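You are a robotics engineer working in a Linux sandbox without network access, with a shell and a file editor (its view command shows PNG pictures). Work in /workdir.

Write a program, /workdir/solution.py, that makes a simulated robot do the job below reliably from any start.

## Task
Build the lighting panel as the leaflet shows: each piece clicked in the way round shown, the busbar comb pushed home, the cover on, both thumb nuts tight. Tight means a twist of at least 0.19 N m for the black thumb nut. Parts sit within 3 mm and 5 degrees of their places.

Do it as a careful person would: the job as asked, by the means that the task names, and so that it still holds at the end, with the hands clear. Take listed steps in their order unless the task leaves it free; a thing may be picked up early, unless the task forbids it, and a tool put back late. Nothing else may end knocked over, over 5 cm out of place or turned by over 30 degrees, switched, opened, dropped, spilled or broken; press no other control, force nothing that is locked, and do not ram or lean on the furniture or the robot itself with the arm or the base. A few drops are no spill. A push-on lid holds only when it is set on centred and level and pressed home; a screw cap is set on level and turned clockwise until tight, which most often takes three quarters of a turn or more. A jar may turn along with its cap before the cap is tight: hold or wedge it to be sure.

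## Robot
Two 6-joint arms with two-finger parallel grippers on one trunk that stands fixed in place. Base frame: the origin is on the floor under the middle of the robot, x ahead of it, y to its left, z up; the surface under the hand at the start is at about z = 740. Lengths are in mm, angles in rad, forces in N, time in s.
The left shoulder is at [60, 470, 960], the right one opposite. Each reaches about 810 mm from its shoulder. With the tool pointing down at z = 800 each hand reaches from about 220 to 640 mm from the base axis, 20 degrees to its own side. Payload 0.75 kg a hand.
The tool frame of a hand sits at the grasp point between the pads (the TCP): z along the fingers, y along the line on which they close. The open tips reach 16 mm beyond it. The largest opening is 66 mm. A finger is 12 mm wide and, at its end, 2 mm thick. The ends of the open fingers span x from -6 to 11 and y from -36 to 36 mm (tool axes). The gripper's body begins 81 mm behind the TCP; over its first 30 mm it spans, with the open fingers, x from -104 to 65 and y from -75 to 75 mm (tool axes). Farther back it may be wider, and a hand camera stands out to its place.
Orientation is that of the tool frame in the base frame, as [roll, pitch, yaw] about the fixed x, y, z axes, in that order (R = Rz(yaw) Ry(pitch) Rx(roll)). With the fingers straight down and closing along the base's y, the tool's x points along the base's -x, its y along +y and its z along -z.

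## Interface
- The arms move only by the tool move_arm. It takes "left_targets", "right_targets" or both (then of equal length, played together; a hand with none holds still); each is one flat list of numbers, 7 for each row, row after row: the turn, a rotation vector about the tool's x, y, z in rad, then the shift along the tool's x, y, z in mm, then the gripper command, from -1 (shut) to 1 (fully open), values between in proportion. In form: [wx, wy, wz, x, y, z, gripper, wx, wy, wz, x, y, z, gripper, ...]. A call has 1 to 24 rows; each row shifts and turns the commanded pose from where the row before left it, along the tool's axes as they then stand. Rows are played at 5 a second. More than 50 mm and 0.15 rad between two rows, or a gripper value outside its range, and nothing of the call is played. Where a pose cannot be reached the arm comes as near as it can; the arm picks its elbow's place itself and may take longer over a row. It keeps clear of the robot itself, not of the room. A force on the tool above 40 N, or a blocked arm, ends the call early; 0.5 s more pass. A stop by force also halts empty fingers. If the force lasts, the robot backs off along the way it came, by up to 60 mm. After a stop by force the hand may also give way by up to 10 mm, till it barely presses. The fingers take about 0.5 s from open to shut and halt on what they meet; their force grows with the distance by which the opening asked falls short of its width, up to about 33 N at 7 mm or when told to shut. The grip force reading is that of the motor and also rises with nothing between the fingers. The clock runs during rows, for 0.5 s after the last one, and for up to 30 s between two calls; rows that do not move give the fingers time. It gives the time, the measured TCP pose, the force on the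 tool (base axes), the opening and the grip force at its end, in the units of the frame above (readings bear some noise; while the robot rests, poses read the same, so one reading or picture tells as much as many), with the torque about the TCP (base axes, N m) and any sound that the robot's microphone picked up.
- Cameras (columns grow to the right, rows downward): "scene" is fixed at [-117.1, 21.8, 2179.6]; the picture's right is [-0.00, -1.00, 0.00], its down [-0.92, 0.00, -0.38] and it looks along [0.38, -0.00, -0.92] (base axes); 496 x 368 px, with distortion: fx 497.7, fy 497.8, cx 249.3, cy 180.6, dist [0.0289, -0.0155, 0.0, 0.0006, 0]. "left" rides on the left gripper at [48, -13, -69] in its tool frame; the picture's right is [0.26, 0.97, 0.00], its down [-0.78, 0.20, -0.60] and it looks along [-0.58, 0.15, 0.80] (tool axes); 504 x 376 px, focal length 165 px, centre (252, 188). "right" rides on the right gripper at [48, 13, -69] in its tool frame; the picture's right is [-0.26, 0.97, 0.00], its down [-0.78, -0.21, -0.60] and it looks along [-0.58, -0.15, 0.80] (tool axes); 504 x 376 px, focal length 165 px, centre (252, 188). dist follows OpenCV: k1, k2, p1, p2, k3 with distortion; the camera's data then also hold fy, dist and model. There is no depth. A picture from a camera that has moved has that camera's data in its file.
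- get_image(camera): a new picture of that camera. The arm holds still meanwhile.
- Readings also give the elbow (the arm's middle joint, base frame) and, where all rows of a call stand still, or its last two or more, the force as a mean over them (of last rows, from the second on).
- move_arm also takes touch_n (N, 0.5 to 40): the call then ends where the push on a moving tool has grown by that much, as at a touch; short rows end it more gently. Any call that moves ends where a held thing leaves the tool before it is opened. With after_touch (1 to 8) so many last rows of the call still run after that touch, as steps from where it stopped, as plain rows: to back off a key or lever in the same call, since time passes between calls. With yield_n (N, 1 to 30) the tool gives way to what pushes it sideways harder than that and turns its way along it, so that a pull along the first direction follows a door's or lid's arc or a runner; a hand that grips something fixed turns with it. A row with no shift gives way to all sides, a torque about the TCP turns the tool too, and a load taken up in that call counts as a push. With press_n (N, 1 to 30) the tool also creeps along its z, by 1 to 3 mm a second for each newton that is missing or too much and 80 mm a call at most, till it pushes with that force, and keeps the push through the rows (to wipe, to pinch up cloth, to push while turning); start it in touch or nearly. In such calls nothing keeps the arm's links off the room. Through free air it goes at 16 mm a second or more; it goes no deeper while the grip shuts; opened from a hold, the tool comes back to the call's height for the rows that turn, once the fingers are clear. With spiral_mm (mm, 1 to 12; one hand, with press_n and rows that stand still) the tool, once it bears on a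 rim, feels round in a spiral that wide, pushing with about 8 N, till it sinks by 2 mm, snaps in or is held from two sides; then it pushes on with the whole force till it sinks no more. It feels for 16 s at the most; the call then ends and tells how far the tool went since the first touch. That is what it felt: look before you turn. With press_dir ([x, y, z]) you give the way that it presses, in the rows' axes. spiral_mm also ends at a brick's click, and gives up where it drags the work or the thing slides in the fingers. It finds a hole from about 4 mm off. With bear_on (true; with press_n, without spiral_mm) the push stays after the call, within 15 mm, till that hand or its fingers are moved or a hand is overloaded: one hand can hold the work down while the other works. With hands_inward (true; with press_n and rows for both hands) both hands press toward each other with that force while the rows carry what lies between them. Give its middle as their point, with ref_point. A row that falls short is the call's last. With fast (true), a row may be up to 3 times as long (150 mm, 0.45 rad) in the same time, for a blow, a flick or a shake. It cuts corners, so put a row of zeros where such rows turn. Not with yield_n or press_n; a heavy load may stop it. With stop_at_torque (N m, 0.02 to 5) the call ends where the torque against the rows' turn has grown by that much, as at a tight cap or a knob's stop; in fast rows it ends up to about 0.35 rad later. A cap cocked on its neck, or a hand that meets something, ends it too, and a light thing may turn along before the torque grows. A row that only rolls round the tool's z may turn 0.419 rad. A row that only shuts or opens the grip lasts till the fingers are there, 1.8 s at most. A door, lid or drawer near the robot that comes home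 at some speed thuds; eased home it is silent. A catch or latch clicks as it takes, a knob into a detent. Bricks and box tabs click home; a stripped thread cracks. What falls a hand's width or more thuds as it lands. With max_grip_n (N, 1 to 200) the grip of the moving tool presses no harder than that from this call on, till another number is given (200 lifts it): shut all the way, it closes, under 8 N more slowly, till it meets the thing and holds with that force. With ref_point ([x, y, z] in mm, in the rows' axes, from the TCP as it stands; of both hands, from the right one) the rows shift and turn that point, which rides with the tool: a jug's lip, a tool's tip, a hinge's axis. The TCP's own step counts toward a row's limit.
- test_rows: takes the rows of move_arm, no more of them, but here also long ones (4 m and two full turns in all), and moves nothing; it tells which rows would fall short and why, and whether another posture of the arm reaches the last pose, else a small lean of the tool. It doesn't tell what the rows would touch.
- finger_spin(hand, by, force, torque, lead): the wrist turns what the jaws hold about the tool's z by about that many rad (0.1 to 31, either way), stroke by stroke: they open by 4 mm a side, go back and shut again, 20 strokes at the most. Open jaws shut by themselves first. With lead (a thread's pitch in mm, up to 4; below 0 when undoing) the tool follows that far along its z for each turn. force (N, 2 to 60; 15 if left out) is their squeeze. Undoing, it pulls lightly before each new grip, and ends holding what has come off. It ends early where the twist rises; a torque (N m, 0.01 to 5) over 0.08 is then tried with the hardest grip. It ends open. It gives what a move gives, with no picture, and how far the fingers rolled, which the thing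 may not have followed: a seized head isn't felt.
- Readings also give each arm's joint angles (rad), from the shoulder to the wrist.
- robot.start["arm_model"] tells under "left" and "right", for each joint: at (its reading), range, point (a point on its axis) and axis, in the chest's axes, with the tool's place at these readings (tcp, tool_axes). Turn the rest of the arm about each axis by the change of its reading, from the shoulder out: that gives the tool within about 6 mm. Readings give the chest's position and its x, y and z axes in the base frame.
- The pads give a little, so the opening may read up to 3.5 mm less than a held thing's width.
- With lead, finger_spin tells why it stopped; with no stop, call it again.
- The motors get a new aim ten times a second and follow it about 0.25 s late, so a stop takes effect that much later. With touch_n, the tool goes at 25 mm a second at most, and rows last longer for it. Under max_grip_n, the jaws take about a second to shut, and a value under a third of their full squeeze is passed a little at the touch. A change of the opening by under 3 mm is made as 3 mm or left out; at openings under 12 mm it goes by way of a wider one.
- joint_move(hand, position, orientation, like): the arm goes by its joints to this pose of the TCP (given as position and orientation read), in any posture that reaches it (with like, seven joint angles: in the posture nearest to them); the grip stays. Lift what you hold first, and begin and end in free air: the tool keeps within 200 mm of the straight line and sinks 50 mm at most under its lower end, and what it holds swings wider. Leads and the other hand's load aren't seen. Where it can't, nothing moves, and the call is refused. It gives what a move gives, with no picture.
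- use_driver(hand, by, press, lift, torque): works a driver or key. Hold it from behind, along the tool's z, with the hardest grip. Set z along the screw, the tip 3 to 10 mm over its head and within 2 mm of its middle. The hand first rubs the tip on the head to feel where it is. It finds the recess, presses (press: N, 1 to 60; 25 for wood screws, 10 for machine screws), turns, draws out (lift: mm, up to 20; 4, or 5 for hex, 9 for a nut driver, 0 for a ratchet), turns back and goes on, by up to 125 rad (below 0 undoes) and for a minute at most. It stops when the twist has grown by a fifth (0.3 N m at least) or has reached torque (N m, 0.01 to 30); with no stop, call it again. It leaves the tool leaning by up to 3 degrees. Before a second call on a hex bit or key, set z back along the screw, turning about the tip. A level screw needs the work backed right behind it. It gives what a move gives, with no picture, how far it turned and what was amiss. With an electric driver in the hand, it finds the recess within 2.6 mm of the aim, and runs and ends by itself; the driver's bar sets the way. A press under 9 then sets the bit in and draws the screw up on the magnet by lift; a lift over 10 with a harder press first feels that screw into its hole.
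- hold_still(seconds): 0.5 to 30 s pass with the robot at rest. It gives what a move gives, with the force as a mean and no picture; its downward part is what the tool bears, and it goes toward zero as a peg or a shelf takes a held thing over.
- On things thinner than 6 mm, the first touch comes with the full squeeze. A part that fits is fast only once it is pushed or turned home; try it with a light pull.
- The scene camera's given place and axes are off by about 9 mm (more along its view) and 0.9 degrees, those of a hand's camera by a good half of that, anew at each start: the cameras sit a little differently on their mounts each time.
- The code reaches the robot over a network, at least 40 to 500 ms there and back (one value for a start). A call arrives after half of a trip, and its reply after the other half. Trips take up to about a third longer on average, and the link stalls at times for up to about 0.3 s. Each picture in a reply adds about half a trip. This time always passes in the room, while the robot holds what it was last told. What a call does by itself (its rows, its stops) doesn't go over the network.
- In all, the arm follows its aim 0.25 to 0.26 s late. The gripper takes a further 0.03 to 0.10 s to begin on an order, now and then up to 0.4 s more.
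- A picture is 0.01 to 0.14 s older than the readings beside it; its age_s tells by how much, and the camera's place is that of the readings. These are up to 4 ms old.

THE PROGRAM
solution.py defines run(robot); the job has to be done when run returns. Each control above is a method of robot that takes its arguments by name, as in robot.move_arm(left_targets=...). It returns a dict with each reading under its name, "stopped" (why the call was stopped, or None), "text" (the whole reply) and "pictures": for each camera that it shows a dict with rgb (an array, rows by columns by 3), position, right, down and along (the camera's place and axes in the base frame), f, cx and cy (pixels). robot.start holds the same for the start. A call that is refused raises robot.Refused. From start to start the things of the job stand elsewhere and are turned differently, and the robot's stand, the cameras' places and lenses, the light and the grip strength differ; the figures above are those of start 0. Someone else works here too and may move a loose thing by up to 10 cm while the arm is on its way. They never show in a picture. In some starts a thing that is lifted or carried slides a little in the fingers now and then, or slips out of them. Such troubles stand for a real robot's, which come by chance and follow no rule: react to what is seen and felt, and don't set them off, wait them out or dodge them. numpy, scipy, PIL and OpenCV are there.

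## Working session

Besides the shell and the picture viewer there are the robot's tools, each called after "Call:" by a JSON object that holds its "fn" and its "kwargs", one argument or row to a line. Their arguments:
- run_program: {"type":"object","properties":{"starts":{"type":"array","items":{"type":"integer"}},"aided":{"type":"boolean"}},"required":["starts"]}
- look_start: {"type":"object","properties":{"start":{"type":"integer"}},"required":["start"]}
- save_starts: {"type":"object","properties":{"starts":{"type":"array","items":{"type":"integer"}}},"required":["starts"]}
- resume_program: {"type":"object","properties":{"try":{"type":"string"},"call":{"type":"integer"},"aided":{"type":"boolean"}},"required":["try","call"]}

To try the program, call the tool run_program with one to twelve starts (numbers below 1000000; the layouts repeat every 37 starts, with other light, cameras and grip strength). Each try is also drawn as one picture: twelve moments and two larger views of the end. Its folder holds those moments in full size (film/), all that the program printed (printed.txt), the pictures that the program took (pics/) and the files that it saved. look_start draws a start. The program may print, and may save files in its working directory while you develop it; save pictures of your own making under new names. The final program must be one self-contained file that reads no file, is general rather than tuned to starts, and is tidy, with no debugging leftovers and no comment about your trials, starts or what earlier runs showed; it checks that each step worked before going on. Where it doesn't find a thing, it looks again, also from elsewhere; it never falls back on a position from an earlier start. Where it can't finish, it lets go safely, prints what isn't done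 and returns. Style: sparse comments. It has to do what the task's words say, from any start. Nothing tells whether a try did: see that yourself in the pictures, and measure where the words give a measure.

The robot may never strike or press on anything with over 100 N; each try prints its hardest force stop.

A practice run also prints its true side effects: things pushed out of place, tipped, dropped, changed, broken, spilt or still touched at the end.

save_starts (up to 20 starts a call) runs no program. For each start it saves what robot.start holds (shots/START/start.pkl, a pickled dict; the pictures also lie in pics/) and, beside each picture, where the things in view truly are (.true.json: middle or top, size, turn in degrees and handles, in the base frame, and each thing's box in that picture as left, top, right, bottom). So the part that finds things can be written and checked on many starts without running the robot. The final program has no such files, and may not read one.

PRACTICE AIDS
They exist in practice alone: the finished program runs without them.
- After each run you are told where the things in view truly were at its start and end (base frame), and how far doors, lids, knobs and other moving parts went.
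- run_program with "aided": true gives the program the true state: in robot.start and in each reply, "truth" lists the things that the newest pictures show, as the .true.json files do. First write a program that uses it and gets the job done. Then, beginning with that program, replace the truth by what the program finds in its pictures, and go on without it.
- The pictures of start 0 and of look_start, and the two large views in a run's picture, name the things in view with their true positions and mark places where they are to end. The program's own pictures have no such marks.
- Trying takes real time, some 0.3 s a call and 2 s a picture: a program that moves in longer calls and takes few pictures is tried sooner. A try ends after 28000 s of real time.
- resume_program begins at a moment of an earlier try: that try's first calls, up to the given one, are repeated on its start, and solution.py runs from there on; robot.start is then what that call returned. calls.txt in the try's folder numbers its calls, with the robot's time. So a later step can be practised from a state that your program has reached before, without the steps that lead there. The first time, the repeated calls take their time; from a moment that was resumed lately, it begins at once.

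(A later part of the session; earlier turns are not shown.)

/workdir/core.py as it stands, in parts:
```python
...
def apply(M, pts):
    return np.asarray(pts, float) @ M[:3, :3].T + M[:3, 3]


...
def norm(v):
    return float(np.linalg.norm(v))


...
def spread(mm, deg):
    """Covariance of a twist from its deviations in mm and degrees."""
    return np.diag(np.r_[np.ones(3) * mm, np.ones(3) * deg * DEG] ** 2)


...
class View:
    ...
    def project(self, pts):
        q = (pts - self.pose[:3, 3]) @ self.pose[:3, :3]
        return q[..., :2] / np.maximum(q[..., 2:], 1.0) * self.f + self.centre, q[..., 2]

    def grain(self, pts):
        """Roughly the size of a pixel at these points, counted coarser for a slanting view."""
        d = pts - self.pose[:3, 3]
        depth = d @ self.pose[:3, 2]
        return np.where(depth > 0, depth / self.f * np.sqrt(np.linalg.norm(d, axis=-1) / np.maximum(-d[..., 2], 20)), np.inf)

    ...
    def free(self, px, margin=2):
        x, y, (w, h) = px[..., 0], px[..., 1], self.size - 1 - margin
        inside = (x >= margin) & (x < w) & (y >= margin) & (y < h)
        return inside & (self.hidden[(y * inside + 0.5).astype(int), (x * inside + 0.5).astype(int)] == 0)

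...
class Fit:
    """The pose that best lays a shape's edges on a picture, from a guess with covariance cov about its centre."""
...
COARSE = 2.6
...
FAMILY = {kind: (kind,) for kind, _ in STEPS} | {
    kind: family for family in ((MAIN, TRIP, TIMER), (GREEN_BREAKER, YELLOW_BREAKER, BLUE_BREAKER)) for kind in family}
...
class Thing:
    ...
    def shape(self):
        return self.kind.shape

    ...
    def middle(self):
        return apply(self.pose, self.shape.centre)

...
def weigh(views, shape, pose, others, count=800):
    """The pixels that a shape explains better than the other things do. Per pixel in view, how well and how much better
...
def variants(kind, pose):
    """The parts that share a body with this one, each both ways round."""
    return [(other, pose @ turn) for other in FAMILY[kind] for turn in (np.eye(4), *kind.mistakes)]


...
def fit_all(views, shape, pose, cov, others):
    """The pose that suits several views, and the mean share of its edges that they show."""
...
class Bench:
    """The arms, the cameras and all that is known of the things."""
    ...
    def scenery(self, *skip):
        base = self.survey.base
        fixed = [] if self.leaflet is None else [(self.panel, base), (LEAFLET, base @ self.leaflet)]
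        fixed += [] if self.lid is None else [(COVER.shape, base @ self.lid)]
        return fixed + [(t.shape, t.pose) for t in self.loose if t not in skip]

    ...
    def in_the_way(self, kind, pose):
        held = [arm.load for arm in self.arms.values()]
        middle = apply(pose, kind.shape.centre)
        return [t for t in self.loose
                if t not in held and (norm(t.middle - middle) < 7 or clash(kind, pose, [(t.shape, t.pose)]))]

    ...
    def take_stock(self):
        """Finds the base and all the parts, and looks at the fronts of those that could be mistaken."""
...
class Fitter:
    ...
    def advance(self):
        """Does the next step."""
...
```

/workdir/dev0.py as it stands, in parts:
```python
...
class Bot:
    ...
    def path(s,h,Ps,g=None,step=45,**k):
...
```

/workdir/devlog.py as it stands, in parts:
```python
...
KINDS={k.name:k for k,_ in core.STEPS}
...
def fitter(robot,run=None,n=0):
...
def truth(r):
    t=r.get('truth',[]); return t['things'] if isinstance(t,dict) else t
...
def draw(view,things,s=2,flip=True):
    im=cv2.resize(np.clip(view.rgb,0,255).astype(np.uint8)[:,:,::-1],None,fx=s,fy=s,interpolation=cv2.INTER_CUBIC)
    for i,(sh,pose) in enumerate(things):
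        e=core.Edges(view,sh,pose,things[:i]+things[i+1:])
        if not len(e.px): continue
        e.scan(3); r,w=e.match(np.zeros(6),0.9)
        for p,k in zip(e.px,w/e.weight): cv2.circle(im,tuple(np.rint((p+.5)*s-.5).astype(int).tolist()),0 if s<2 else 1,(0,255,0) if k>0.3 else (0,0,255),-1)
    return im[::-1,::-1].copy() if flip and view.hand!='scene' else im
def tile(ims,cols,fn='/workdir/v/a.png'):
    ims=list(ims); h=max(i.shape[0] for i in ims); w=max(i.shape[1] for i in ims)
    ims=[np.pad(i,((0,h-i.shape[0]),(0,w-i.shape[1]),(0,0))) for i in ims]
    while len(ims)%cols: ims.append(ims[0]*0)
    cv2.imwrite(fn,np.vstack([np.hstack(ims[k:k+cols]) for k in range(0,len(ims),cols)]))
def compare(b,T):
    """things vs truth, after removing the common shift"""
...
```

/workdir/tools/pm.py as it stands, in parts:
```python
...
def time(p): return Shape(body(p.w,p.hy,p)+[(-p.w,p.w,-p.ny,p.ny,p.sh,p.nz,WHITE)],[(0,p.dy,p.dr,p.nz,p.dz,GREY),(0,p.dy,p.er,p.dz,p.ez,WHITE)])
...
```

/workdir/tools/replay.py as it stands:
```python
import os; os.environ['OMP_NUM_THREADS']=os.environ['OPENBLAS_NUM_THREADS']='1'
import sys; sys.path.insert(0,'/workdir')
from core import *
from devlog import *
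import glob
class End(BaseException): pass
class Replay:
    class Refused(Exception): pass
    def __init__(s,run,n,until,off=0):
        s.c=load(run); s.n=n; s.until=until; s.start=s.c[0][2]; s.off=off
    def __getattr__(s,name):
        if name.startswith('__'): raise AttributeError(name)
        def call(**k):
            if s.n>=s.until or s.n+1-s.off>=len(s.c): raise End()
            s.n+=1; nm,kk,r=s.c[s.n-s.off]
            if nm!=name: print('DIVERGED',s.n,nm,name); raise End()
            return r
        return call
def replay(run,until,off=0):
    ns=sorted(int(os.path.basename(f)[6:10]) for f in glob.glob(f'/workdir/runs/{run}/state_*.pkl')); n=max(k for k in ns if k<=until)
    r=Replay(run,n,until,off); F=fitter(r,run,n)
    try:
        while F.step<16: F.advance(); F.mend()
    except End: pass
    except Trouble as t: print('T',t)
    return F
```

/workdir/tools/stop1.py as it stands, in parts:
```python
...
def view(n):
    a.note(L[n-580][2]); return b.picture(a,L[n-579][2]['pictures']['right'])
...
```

View /workdir/runs/060_start397/film.png

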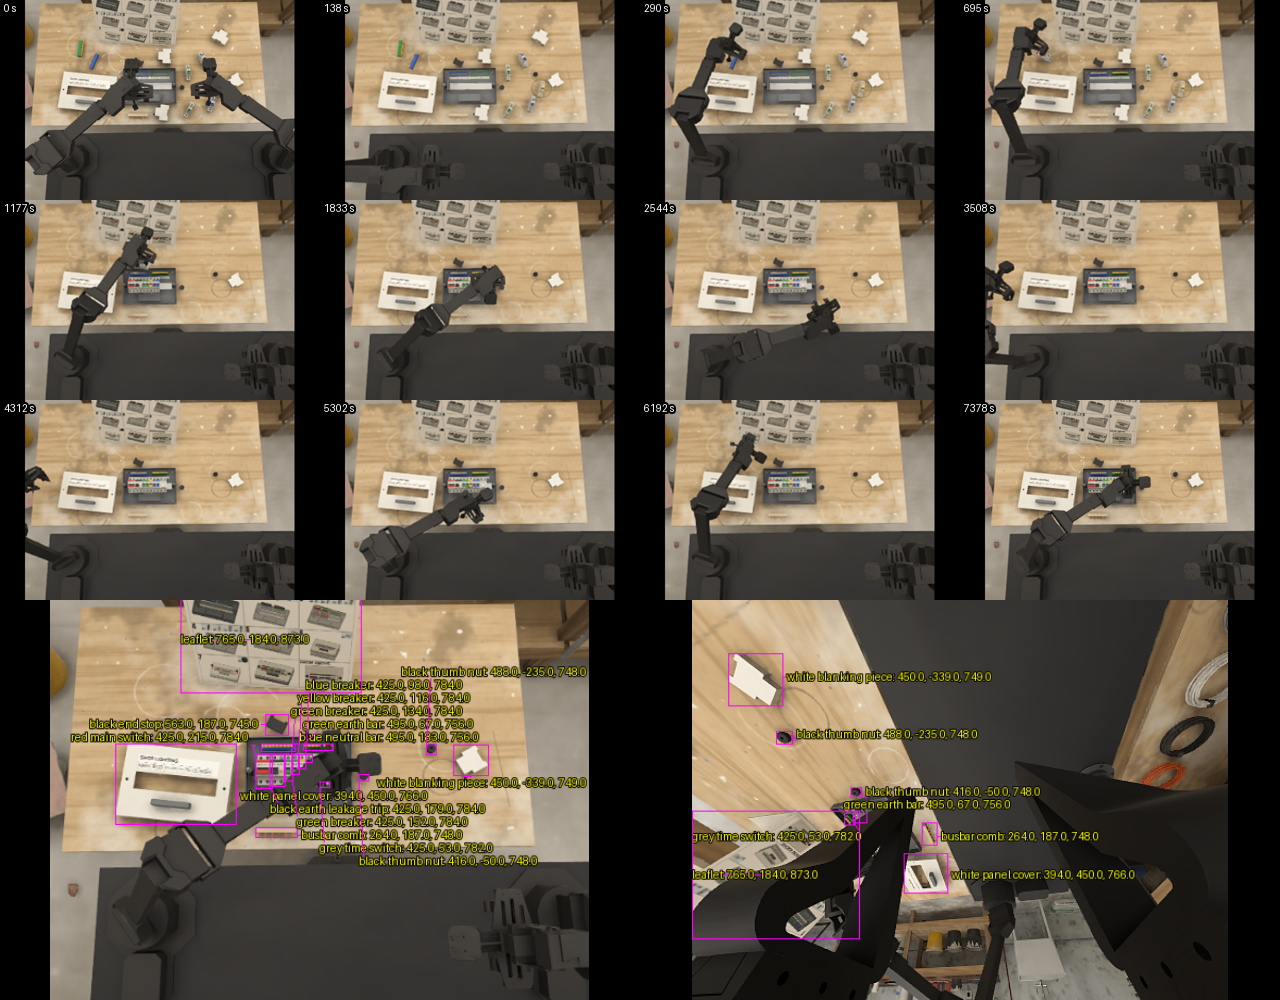

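```bash
cd /workdir && export OMP_NUM_THREADS=1 OPENBLAS_NUM_THREADS=1; head -12 runs/060_start397/log.txt | cut -c1-250; ls runs/060_start397 | head -40; cat devlog.py; cat src/30_parts.py
```

```text
  16 things, shift [-3.53 -4.63  0.13], bad [('white blanking piece', 'blue breaker', array([-6.,  3., -0.]))]
 == step 0 blue neutral bar call 125 view 0 cpu 68
  takeL passR passL fitL 287 cost 9.83 call 125 tilt 0.0 room 66.7
   look 0.52 [2978.2    0.7    0.7    1. ] [ 1.  -0.5 -1.3  0.1  0.   0. ] 1550.08
   near 15 [ 0.1 -0.3 -0.5  0.1  0.5 -0. ] [0. 0. 0. 0. 0. 0.]
   in width 24.9 26.0
   wide 44.38 58.6
   held 0.49 0.5 0.49 [-0.9  0.7 -1.8 -0.6 -2.8 -0.3] 24.9 4917.77
  passR passL fitL 351 cost 9.06 call 134 tilt 39.21 room 68.22
   wide 50.89 67.77
   held 0.52 0.52 0.52 [ 0.1  0.3 -0.  -1.4  0.1  0.1] 24.9 9064.9
   near 30 [ 0.   0.5  0.7 -0.  -0.1  0.3] [-0.9  0.1  1.2 -0.1  0.   0. ]
calls.pkl
calls.txt
film
film.png
log.txt
pics
printed.txt
solution.py
state_0125.pkl
state_0178_1.pkl
state_0240_2.pkl
state_0295_3.pkl
state_0339_4.pkl
state_0365_5.pkl
state_0396_6.pkl
state_0420_7.pkl
state_0449_8.pkl
state_0476_9.pkl
state_0543_10.pkl
views
import sys, pickle, time, traceback, os, numpy as np, cv2
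import core
np.set_printoptions(precision=2,suppress=True,linewidth=170)
class Logged:
    def __init__(s,robot,budget=500):
        s._r=robot; s.start=robot.start; s.Refused=robot.Refused; s.f=open('calls.pkl','wb'); pickle.dump(('start',{},robot.start),s.f); s.n=0; s.last=robot.start; s.budget=budget
    def __getattr__(s,name):
        if name.startswith('__'): raise AttributeError(name)
        def call(**k):
            s.budget-=1
            if s.budget<0: raise SystemError('budget')
            r=getattr(s._r,name)(**k); s.n+=1; s.last=r; pickle.dump((name,k,r),s.f); s.f.flush(); return r
        return call
    def __reduce__(s): return (type(None),())
def load(run):
    out=[]
    with open(f'/workdir/runs/{run}/calls.pkl','rb') as f:
        while True:
            try: out.append(pickle.load(f))
            except Exception: return out
KINDS={k.name:k for k,_ in core.STEPS}
class P(pickle.Pickler):
    def persistent_id(s,o):
        if isinstance(o,Logged): return ('robot',)
        if isinstance(o,core.Grasps): return ('grasps',o.kind.name)
        if isinstance(o,core.Kind): return ('kind',o.name)
        if isinstance(o,core.Shape):
            for k in KINDS.values():
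                if k.shape is o: return ('shape',k.name)
def save(b,tag=''):
    with open(f'state_{b.robot.n:04d}{tag}.pkl','wb') as f: P(f).dump(b)
def fitter(robot,run=None,n=0):
    F=core.Fitter.__new__(core.Fitter)
    if run is None: F.__init__(robot); return F
    b=F.bench=restore(run,n,robot); F.hands=core.Hands(b); F.unclipped=0; b.clicks=getattr(b,'clicks',min(len(b.fitted),12)); F.grasps=core.functools.cache(lambda kind: core.Grasps(kind,b.arms.values()))
    if b.used is None: b.open_up()
    b.panel=core.BASE
    b.lid=None
    for k,at in core.STEPS[:F.step]:
        if k is core.COVER: b.lid=core.frame(p=at)
        else: b.panel=b.panel.plus(k.shape,at)
    return F
def dump_views(first=0):
    os.makedirs('views',exist_ok=True)
    for i,(v,t) in enumerate(core.SHOW): cv2.imwrite('views/%03d.jpg'%(first+i),draw(v,t,2),[1,85])
    n=first+len(core.SHOW); core.SHOW.clear(); return n
class Tee:
    """full log to a file, short lines to stdout"""
    def __init__(s): s.o=sys.stdout; s.f=open('log.txt','w'); s.buf=''; sys.stdout=s
    def write(s,t):
        s.f.write(t); s.f.flush(); s.buf+=t
        while '\n' in s.buf:
            l,s.buf=s.buf.split('\n',1)
            if not l.startswith(' '): s.o.write(l[:200]+'\n')
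    def flush(s): pass
def restore(run,n,robot=None):
    import glob
    class U(pickle.Unpickler):
        def persistent_load(s,i): return robot if i[0]=='robot' else None if i[0]=='grasps' else KINDS[i[1]] if i[0]=='kind' else KINDS[i[1]].shape
    b=U(open(glob.glob(f'/workdir/runs/{run}/state_{n:04d}*.pkl')[0],'rb')).load()
    if robot is not None: robot.n=n
    if isinstance(getattr(b,'used',None),list): b.used=cv2.convexHull(np.float32(b.used)) if b.used else None
    if not isinstance(getattr(b,'lost',None),list): b.lost=[]
    return b
def truth(r):
    t=r.get('truth',[]); return t['things'] if isinstance(t,dict) else t
def sounds(r):
    return [l for l in r['text'].split('\n') if not l.startswith(('left','right','chest','time_s','truth'))]
def draw(view,things,s=2,flip=True):
    im=cv2.resize(np.clip(view.rgb,0,255).astype(np.uint8)[:,:,::-1],None,fx=s,fy=s,interpolation=cv2.INTER_CUBIC)
    for i,(sh,pose) in enumerate(things):
        e=core.Edges(view,sh,pose,things[:i]+things[i+1:])
        if not len(e.px): continue
        e.scan(3); r,w=e.match(np.zeros(6),0.9)
        for p,k in zip(e.px,w/e.weight): cv2.circle(im,tuple(np.rint((p+.5)*s-.5).astype(int).tolist()),0 if s<2 else 1,(0,255,0) if k>0.3 else (0,0,255),-1)
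    return im[::-1,::-1].copy() if flip and view.hand!='scene' else im
def tile(ims,cols,fn='/workdir/v/a.png'):
    ims=list(ims); h=max(i.shape[0] for i in ims); w=max(i.shape[1] for i in ims)
    ims=[np.pad(i,((0,h-i.shape[0]),(0,w-i.shape[1]),(0,0))) for i in ims]
    while len(ims)%cols: ims.append(ims[0]*0)
    cv2.imwrite(fn,np.vstack([np.hstack(ims[k:k+cols]) for k in range(0,len(ims),cols)]))
def compare(b,T):
    """things vs truth, after removing the common shift"""
    T=[t for t in T if t['name'] in KINDS]; out=[]; d=[]
    for t in T:
        c=np.array(t['centre']); th=min(b.loose,key=lambda x:np.linalg.norm(x.middle-c),default=None); d.append((t,th,th.middle-c))
    m=np.median([x[2] for x in d],axis=0); bad=[]
    for t,th,e in d:
        if np.linalg.norm(e-m)>9 or th.kind.name!=t['name']: bad.append((t['name'],th.kind.name,(e-m).round()))
    return f'{len(b.loose)} things, shift {m}, bad {bad}'
# ---------------------------------------------------------------- the kit
# Frame of each part as it is fitted: x along the rail, y away from the robot, z up from its foot.

WHITE, SLATE, STEEL, BLACK, GREY = (232, 219, 192), (104, 100, 93), (220, 209, 190), (62, 59, 53), (122, 118, 109)
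RED, YELLOW, GREEN, BLUE = (197, 60, 48), (239, 182, 45), (68, 146, 72), (66, 100, 172)
BRASS, CREAM, COPPER = (185, 140, 50), (222, 196, 146), (185, 100, 48)
BOTH = (-1, 1)
HALF_TURN = frame(rot(Z * np.pi))


def walls(x0, x1, y0, y1, t, z0, z1, colour):
    return [(x0, x1, y0, y0 + t, z0, z1, colour), (x0, x1, y1 - t, y1, z0, z1, colour),
            (x0, x0 + t, y0 + t, y1 - t, z0, z1, colour), (x1 - t, x1, y0 + t, y1 - t, z0, z1, colour)]


def base_shape():
    shelf = (125, 120, 113)
    boxes = [(-141, 141, -96, 96, 0, 3, SLATE), *walls(-143, 143, -98, 98, 3, 0, 22, SLATE),
             *walls(-107.4, -8.6, 57.3, 82.7, 4.3, 3, 7.7, BLUE), *walls(8.6, 107.4, 57.3, 82.7, 4.3, 3, 7.7, GREEN),
             (-108.2, 108.2, 42.5, 56, 3, 3.2, WHITE), (-60.2, 60.2, -81.2, -42.9, 3, 14, shelf),
             (-108.2, 120.3, -12.5, 12.5, 3, 4, STEEL), (-116.7, -108.2, -25.6, 25.6, 3, 39, SLATE)]
    for s in BOTH:
        boxes += [(s * 54.3, s * 60.2, -69.3, -43, 14, 19, shelf), (-108.2, 120.3, s * 12.5, s * 17.5, 9.5, 10.5, STEEL),
                  (-108.2, 120.3, s * 12.5, s * 13.5, 3, 9.5, STEEL)]
    rounds = [c for s in BOTH for c in ((s * 128.6, 0, 7.2, 3, 51, SLATE), (s * 128.6, 0, 2.4, 51, 68.5, STEEL))]
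    return Shape(boxes, rounds + [(s * 123.8, t * 78.9, 2.5, 4, 4.4, (170, 170, 170)) for s in BOTH for t in BOTH])


def saddle(w, y, z, colour):
    """A body with a slot for the rail."""
    return [(-w, w, -y, y, 5.4, z, colour)] + [(-w, w, s * 17.9, s * y, 0, 5.4, colour) for s in BOTH]


def module(w, lever=None, colour=None, boxes=(), rounds=(), y=41):
    boxes = saddle(w, y, 44, WHITE) + [(-w, w, -22.5, 22.5, 44, 68, WHITE), *boxes]
    if lever:
        boxes += [(*lever, -17.6, -7.6, 68, 76.6, colour), (0.5 - w, w - 0.5, 13.6, 21, 68, 68.2, colour),
                  (lever[0] - 0.5, lever[1] + 0.5, -16, 0.5, 68, 68.2, BLACK)]
    if y > 40:
        rounds = [(x, s * 32, 3.8, 44, 44.2, (85, 80, 72)) for x in ((-9, 9) if w > 10 else (0,)) for s in BOTH] + list(rounds)
    return Shape(boxes, rounds)


def cover_shape():
    boxes = walls(-143, 143, -98, 98, 3, 0, 29, WHITE) + [(-49, 49, -63.6, -48.4, 32, 51.6, GREY)]
    for s in BOTH:
        boxes += [(-143, 143, s * 23.3, s * 98, 29, 32, WHITE), (s * 108.6, s * 143, -23.3, 23.3, 29, 32, WHITE)]
    return Shape(boxes, [(s * 128.6, 0, 3.6, 32, 32.1, (50, 40, 30)) for s in BOTH])


BASE = base_shape()
FLAT, ON_SIDE, ON_END = [np.eye(3)], [rot(Y * s * np.pi / 2) for s in BOTH], [rot(X * s * np.pi / 2) for s in BOTH]


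class Kind:
    """A sort of part. Each of its faces is (middle, closing axis, half sizes of the face pair's box, penalty).
    Turns leave it the same; a mistake is a turn that leaves only its main body the same."""

    def __init__(self, name, shape, faces, rests, turns=1, rise=20, lean=50, clarity=0.48):
        self.name, self.shape, self.faces, self.rests, self.clarity = name, shape, faces, rests, clarity
        self.rise, self.lean = rise, lean * DEG
        self.skin = skin(shape, max(12, shape.radius / 7))
        self.flesh = np.vstack([self.skin, *(shape.lo + (shape.hi - shape.lo) * (0.25 + 0.5 * corner) for corner in CORNERS)])
        self.turns = [frame(rot(Z * 2 * np.pi * k / turns)) for k in range(turns)]
        self.mistakes = {1: [HALF_TURN], 2: [frame(rot(X * np.pi), Z * (shape.lo[0, 2] + shape.hi[0, 2]))]}.get(turns, [])

    def resting(self, R, xy, level=TABLE):
        low = ((self.shape.lo[:, None] + CORNERS * (self.shape.hi - self.shape.lo)[:, None]) @ R[2]).min()
        return frame(R, np.r_[xy[:2] - (R @ self.shape.centre)[:2], level - low])


def rail_kind(name, w, y=41, turns=1, **looks):
    faces = [((0, 0, 56), 1, (w, 22.5, 12), 0.0), ((0, 0, 30), 0, (w, y, 28), 0.5)]
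    faces += [((0, s * (y + 22.5) / 2, 22), 2, (w, (y - 22.5) / 2, 22), 1.5) for s in BOTH]
    return Kind(name, module(w, y=y, **looks), faces, FLAT + ON_SIDE, turns, clarity=0.38 if w < 10 and y > 40 else 0.48)


def breaker(name, colour):
    return rail_kind(name, 8.9, lever=(-6.4, 6.4), colour=colour)


def bar(name, colour):
    shape = Shape([(-45, 45, -8, 8, 0, 18, colour), (-42, 42, -4, 4, 18, 26, BRASS)],
                  [(x, 0, 3, 26, 26.2, (85, 80, 72)) for x in range(-35, 36, 10)])
    faces = [((x, 0, 11.5), 1, (20, 8, 6.8), abs(x) / 40) for x in (-22, 0, 22)]
    faces += [((x, 0, 13), 2, (15, 8, 13), 0.2) for x in (-24, 24)]
    return Kind(name, shape, faces, FLAT + ON_END, 2, clarity=0.4)


MAIN = rail_kind('red main switch', 17.9, lever=(-15.6, 15.6), colour=RED)
TRIP = rail_kind('black earth leakage trip', 17.9, lever=(-15.5, 1.6), colour=BLACK, rounds=[(10, -11.4, 3.5, 68, 71, YELLOW)])
TIMER = rail_kind('grey time switch', 17.9, boxes=[(-17.4, 17.4, 13.6, 21, 68, 68.2, (165, 160, 150))],
                  rounds=[(0, -9, 11.5, 68, 72.5, (150, 142, 128)), (0, -9, 9.3, 72.5, 72.8, WHITE)])
BLANK = rail_kind('white blanking piece', 8.9, y=32, turns=2)
GREEN_BREAKER, YELLOW_BREAKER = breaker('green breaker', GREEN), breaker('yellow breaker', YELLOW)
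BLUE_BREAKER = breaker('blue breaker', BLUE)
NEUTRAL, EARTH = bar('blue neutral bar', BLUE), bar('green earth bar', GREEN)
STOP = Kind('black end stop', Shape(saddle(4.8, 25.7, 35.7, BLACK)),
            [((0, 0, 25.7), 1, (5, 25.7, 10), 0.0), ((0, 0, 22), 0, (4.8, 26, 14), 0.5), ((0, 0, 20.5), 2, (5, 12, 15.1), 1.0)]
            + [((0, s * 21.5, 17.85), 2, (5, 8, 17.85), 1.5) for s in BOTH],
            FLAT + ON_SIDE, 2)
COMB = Kind('busbar comb', Shape([(-53.5, 53.5, -13, 0.6, 0, 16.5, CREAM)]
                                 + [(x - 2.4, x + 2.4, 0.6, 12.2, 8, 10.8, COPPER) for x in range(-45, 46, 18)]),
            [((x, -6.2, 12.5), 1, (9, 6.8, 4), abs(x) / 30) for x in (-36, 0, 36)]
            + [((x, -6.2, z), axis, (9, 6.8, h), 3.0) for x in (-36, 36) for z, axis, h in ((4, 1, 4), (8.25, 2, 8.25))]
            + [((0, 6.4, 9.4), 0, (29.4, 7, 8), 3.5)], FLAT, clarity=0.38)
COVER = Kind('white panel cover', cover_shape(), [((0, -56, 42), 1, (20, 8, 10), 0.0)], FLAT, rise=50)
NUT = Kind('black thumb nut', Shape([], [(0, 0, 12.3, 6.4, 17, BLACK), (0, 0, 7.3, 0, 6.4, BLACK),
                                         *[(0, 0, 3, z, z + 0.1, (9, 9, 8)) for z in (-0.1, 17)]]),
           [((0, 0, 10), 1, (12, 12.8, 7), 0.0), ((0, 0, 11.5), 0, (12.8, 12, 5.5), 2.0)], FLAT, 24, lean=11, clarity=0.45)

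RAIL = [(MAIN, -90), (TRIP, -54), (GREEN_BREAKER, -27), (GREEN_BREAKER, -9), (YELLOW_BREAKER, 9), (BLUE_BREAKER, 27),
        (BLUE_BREAKER, 45), (TIMER, 72), (BLANK, 99), (STOP, 113)]
STEPS = [(NEUTRAL, (-58, 70, 3)), (EARTH, (58, 70, 3)), *[(kind, (x, 0, 5.1)) for kind, x in RAIL],
         (COMB, (0, -41.6, 14)), (COVER, (0, 0, 22)), (NUT, (-128.6, 0, 54)), (NUT, (128.6, 0, 54))]
COMB_WAY = Y * -19.4
```

```bash
cd /workdir && export OMP_NUM_THREADS=1 OPENBLAS_NUM_THREADS=1; cat tools/sv6.py; cat > /tmp/s1.py <<'E'
import sys; sys.path.insert(0,'/workdir/tools')
from replay import *
import core
run=sys.argv[1]; at=np.array(eval(sys.argv[2]),float)
r=Replay(run,0,10000); b=Bench(r); ims=[]
oe=Bench.examine
def ex(self,view,earlier,rough):
    rough=list(rough)
    near=[1 for k,p in rough if norm(apply(p,k.shape.centre)[:2]-at)<50]
    if near:
        print('examine call',r.n,'grain %.2f'%view.grain(np.r_[at,750]),len(earlier))
        for kind,pose in rough:
            size, others = 0.06 * kind.shape.radius + 2, self.scenery(*self.in_the_way(kind, pose))
            kind, pose = max(variants(kind, pose), key=lambda v: weigh([view], v[0].shape, v[1], others, 400).gain)
            fit = Fit(view, kind.shape, pose, spread((size, size, 1), (0.3, 0.3, 7)), others)
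            w=weigh([view],kind.shape,fit.pose,others)
            if fit.share>0.3: print('   ',kind.name,apply(fit.pose,kind.shape.centre).round(),'share %.2f'%fit.share,np.array(w))
    res=oe(self,view,earlier,rough)
    if near: print('  ->',res and res.kind.name)
    return res
Bench.examine=ex
oo=Bench.observe
def ob(self,view,earlier=(),discover=True):
    oo(self,view,earlier,discover)
    t=[t for t in self.loose if norm(t.middle[:2]-at)<50]
    px=view.project(np.r_[at,750])[0]
    if view.grain(np.r_[at,750])<COARSE and view.free(px[None])[0]:
        im=draw(view,[(x.shape,x.pose) for x in t],2,False); x,y=(px*2).astype(int); im=np.pad(im,((150,150),(150,150),(0,0)))[y:y+300,x:x+300]
        ims.append(im); print('view',len(ims)-1,'call',r.n,'grain %.2f'%view.grain(np.r_[at,750]),[(x.kind.name,x.looks) for x in t])
Bench.observe=ob
try: b.take_stock()
except End: print('ended')
print(compare(b,truth(r.start)))
tile(ims[:15],5)
E
python /tmp/s1.py 060_start397 "(447,-343)" | cut -c1-150 | head -90
```

```text
from sv import *
from multiprocessing import Pool
import core
def status(b,T):
    ok=0; bad=[]
    for t in b.loose:
        o=min(T,key=lambda x:norm(x.middle-t.middle)); d=norm(o.middle-t.middle)
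        if d<7 and o.kind in FAMILY[t.kind] and abs(abs(o.pose[2,2])-abs(t.pose[2,2]))<.3:
            ok+=1
            if o.kind is not t.kind: bad.append('%s?%s:%.0f'%(t.kind.name[-6:],o.kind.name[-6:],t.margin))
        else: bad.append('%s@%s(%s %.0f)'%(t.kind.name[-8:],t.middle[:2].round(),o.kind.name[-8:],d))
    return ok,bad
def job(run):
    b,V,T=survey(run); b.loose=[]; t0=time.process_time(); out=[]; last=None; core.say=lambda *w: out.append('[-%s]'%w[1][-8:])
    for j,v in enumerate(V):
        b.observe(v,V[:j]); ok,bad=status(b,T); bad2=[x for x in bad if '@' in x]
        if bad2!=last and bad2: out.append('%d:%s'%(j,bad2))
        last=bad2
        if len(b.loose)>=16 and j>=11: break
    print(run,'views',j+1,'/',len(V),'ok',ok,bad,'missing',[t.kind.name for t in T if min(norm(t.middle-x.middle) for x in b.loose)>7],'cpu %.0f'%(time.process_time()-t0),*out,'margins',sorted(round(t.margin) for t in b.loose if t.margin<300),flush=True)
if __name__=='__main__':
    with Pool(2) as p: p.map(job,sys.argv[1:] or ['042_start%d'%s for s in (1,2,3,4,6,7,9,10)],1)
examine call 26 grain 2.83 0
  -> None
examine call 26 grain 2.83 0
  -> None
examine call 26 grain 2.81 1
    yellow breaker [ 450. -335.  749.] share 0.39 [316.73   0.7    0.49   0.8 ]
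  -> yellow breaker
examine call 26 grain 2.81 1
    black earth leakage trip [ 443. -323.  758.] share 0.33 [235.27   0.56   0.28   0.82]
  -> None
examine call 28 grain 1.12 12
  -> None
view 0 call 28 grain 1.12 [('blue breaker', 1)]
examine call 36 grain 1.48 14
  -> None
view 1 call 36 grain 1.48 [('blue breaker', 2)]
view 2 call 92 grain 2.48 [('blue breaker', 3)]
16 things, shift [-3.53 -4.63  0.13], bad [('white blanking piece', 'blue breaker', array([-6.,  3., -0.]))]
```

View /workdir/v/a.png

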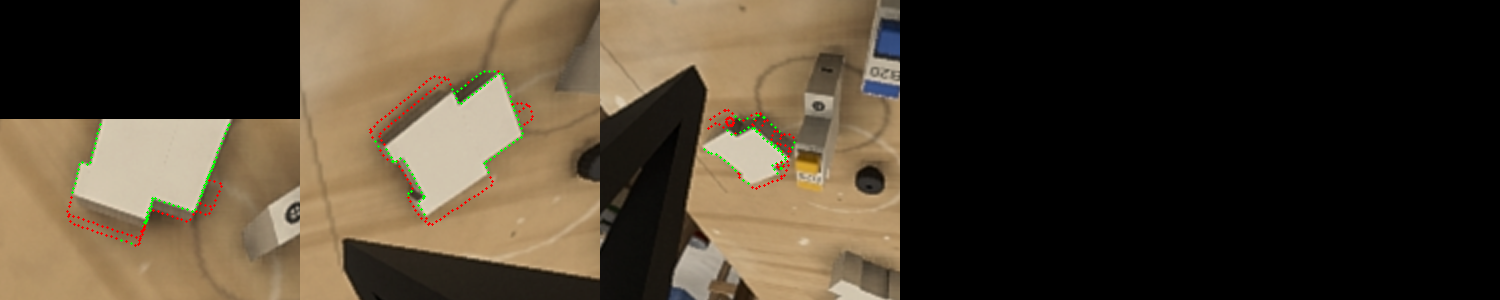

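```bash
cd /workdir && export OMP_NUM_THREADS=1 OPENBLAS_NUM_THREADS=1; cat > /tmp/r3.py <<'E'
import sys; sys.path.insert(0,'/workdir/tools')
from replay import *
import core, re, io, contextlib
from multiprocessing import Pool
def job(a):
    run,call=a; out=[]; orum=Bench.rummage
    def rum(self,kind,views,spot):
        t0=time.process_time(); t=orum(self,kind,views,spot); r=self.robot
        if t:
            w=weigh(views,kind.shape,t.pose,self.scenery(t)); sh=fit_all(views,kind.shape,t.pose,spread(1,1),self.scenery(t))[1]
            T=[x for c in r.c[max(0,r.n-14):r.n+1] for x in truth(c[2]) if KINDS.get(x['name']) in FAMILY[kind]]
            d=min([norm(np.array(x['centre'])-t.middle) for x in T],default=-1)
            out.append(f'{run} {r.n} {kind.name} {t.middle.round()} share {sh:.2f} {np.array(w)} off truth {d:.0f} cpu {time.process_time()-t0:.0f}'); raise End()
        out.append(f'{run} {r.n} {kind.name} none')
    Bench.rummage=rum
    with contextlib.redirect_stdout(io.StringIO()):
        try:
            ns=sorted(int(os.path.basename(f)[6:10]) for f in glob.glob(f'/workdir/runs/{run}/state_*.pkl')); n=max(k for k in ns if k<=call)
            r=Replay(run,n,call+150); F=fitter(r,run,n); s=F.step
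            while F.step==s: F.advance()
        except End: pass
        except Exception as e: out.append(f'{run} {call} err {e!r}'[:90])
    Bench.rummage=orum
    print('\n'.join(out) or f'{run} {call} -',flush=True)
if __name__=='__main__':
    jobs=[('060_start397',600)]
    for f in sorted(glob.glob('/workdir/runs/05[2-9]_*/log.txt')+glob.glob('/workdir/runs/060_*/log.txt')):
        for m in re.finditer(r'trouble at call (\d+)\nSetback: .*slipped',open(f).read()): jobs.append((f.split('/')[-2],int(m.group(1))))
    print(len(jobs))
    with Pool(2) as p: p.map(job,jobs,1)
E
timeout 560 python /tmp/r3.py
```

```text
18
052_start22 572 white panel cover [366. 176. 766.] share 0.80 [36342.5      0.86     0.81     0.88] off truth 3 cpu 4
053_start25 316 green breaker [ 444. -101.  778.] share 0.50 [1387.76    0.66    0.18    1.  ] off truth 4 cpu 8
053_start28 363 green breaker [583. 355. 749.] share 0.74 [6862.82    0.89    0.8     1.  ] off truth 3 cpu 7
053_start28 498 blue breaker [476. -40. 778.] share 0.63 [1651.88    0.6     0.34    1.  ] off truth 0 cpu 12
060_start397 657 white blanking piece none
060_start397 664 white blanking piece none
060_start397 671 white blanking piece none
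060_start397 678 white blanking piece [389. 115. 828.] share 0.49 [144.31   0.79   0.12   0.11] off truth 465 cpu 4
053_start28 669 busbar comb [258. 140. 748.] share 0.46 [802.61   0.8    0.18   1.  ] off truth 1 cpu 6
054_start79 186 green earth bar none
054_start79 192 green earth bar [605. 262. 753.] share 0.54 [641.91   0.43   0.37   0.54] off truth 7 cpu 4
054_start79 396 green breaker none
054_start79 402 green breaker [324.  -5. 764.] share 0.63 [6300.7     0.9     0.65    1.  ] off truth 8 cpu 9
054_start79 846 white panel cover [412. 389. 766.] share 0.84 [36418.24     0.84     0.8      0.88] off truth 5 cpu 4
054_start79 396 green breaker none
054_start79 402 green breaker [324.  -5. 764.] share 0.63 [6300.7     0.9     0.65    1.  ] off truth 8 cpu 9
054_start79 1280 black thumb nut [478. -50. 809.] share 0.72 [2435.05    0.73    0.6     1.  ] off truth 5 cpu 3
054_start88 462 grey time switch none
054_start88 469 grey time switch none
054_start88 477 grey time switch [ 409. -444.  776.] share 0.57 [7058.11    0.78    0.57    0.85] off truth 8 cpu 8
054_start88 462 grey time switch none
054_start88 469 grey time switch none
054_start88 477 grey time switch [ 409. -444.  776.] share 0.57 [7058.11    0.78    0.57    0.85] off truth 8 cpu 8
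059_start388 269 red main switch [600. 413. 778.] share 0.52 [3279.16    0.61    0.35    1.  ] off truth 3 cpu 9
059_start391 269 black earth leakage trip [258.  36. 758.] share 0.69 [9643.08    0.89    0.81    1.  ] off truth 7 cpu 9
059_start392 418 blue breaker [ 338. -446.  778.] share 0.51 [1989.08    0.71    0.25    1.  ] off truth 10 cpu 7
060_start394 154 green earth bar [653. 383. 748.] share 0.56 [3736.28    0.66    0.66    1.  ] off truth 2 cpu 4
060_start394 102 blue neutral bar none
060_start394 108 blue neutral bar [582. 203. 753.] share 0.42 [1084.54    0.48    0.39    0.23] off truth 1 cpu 4
```

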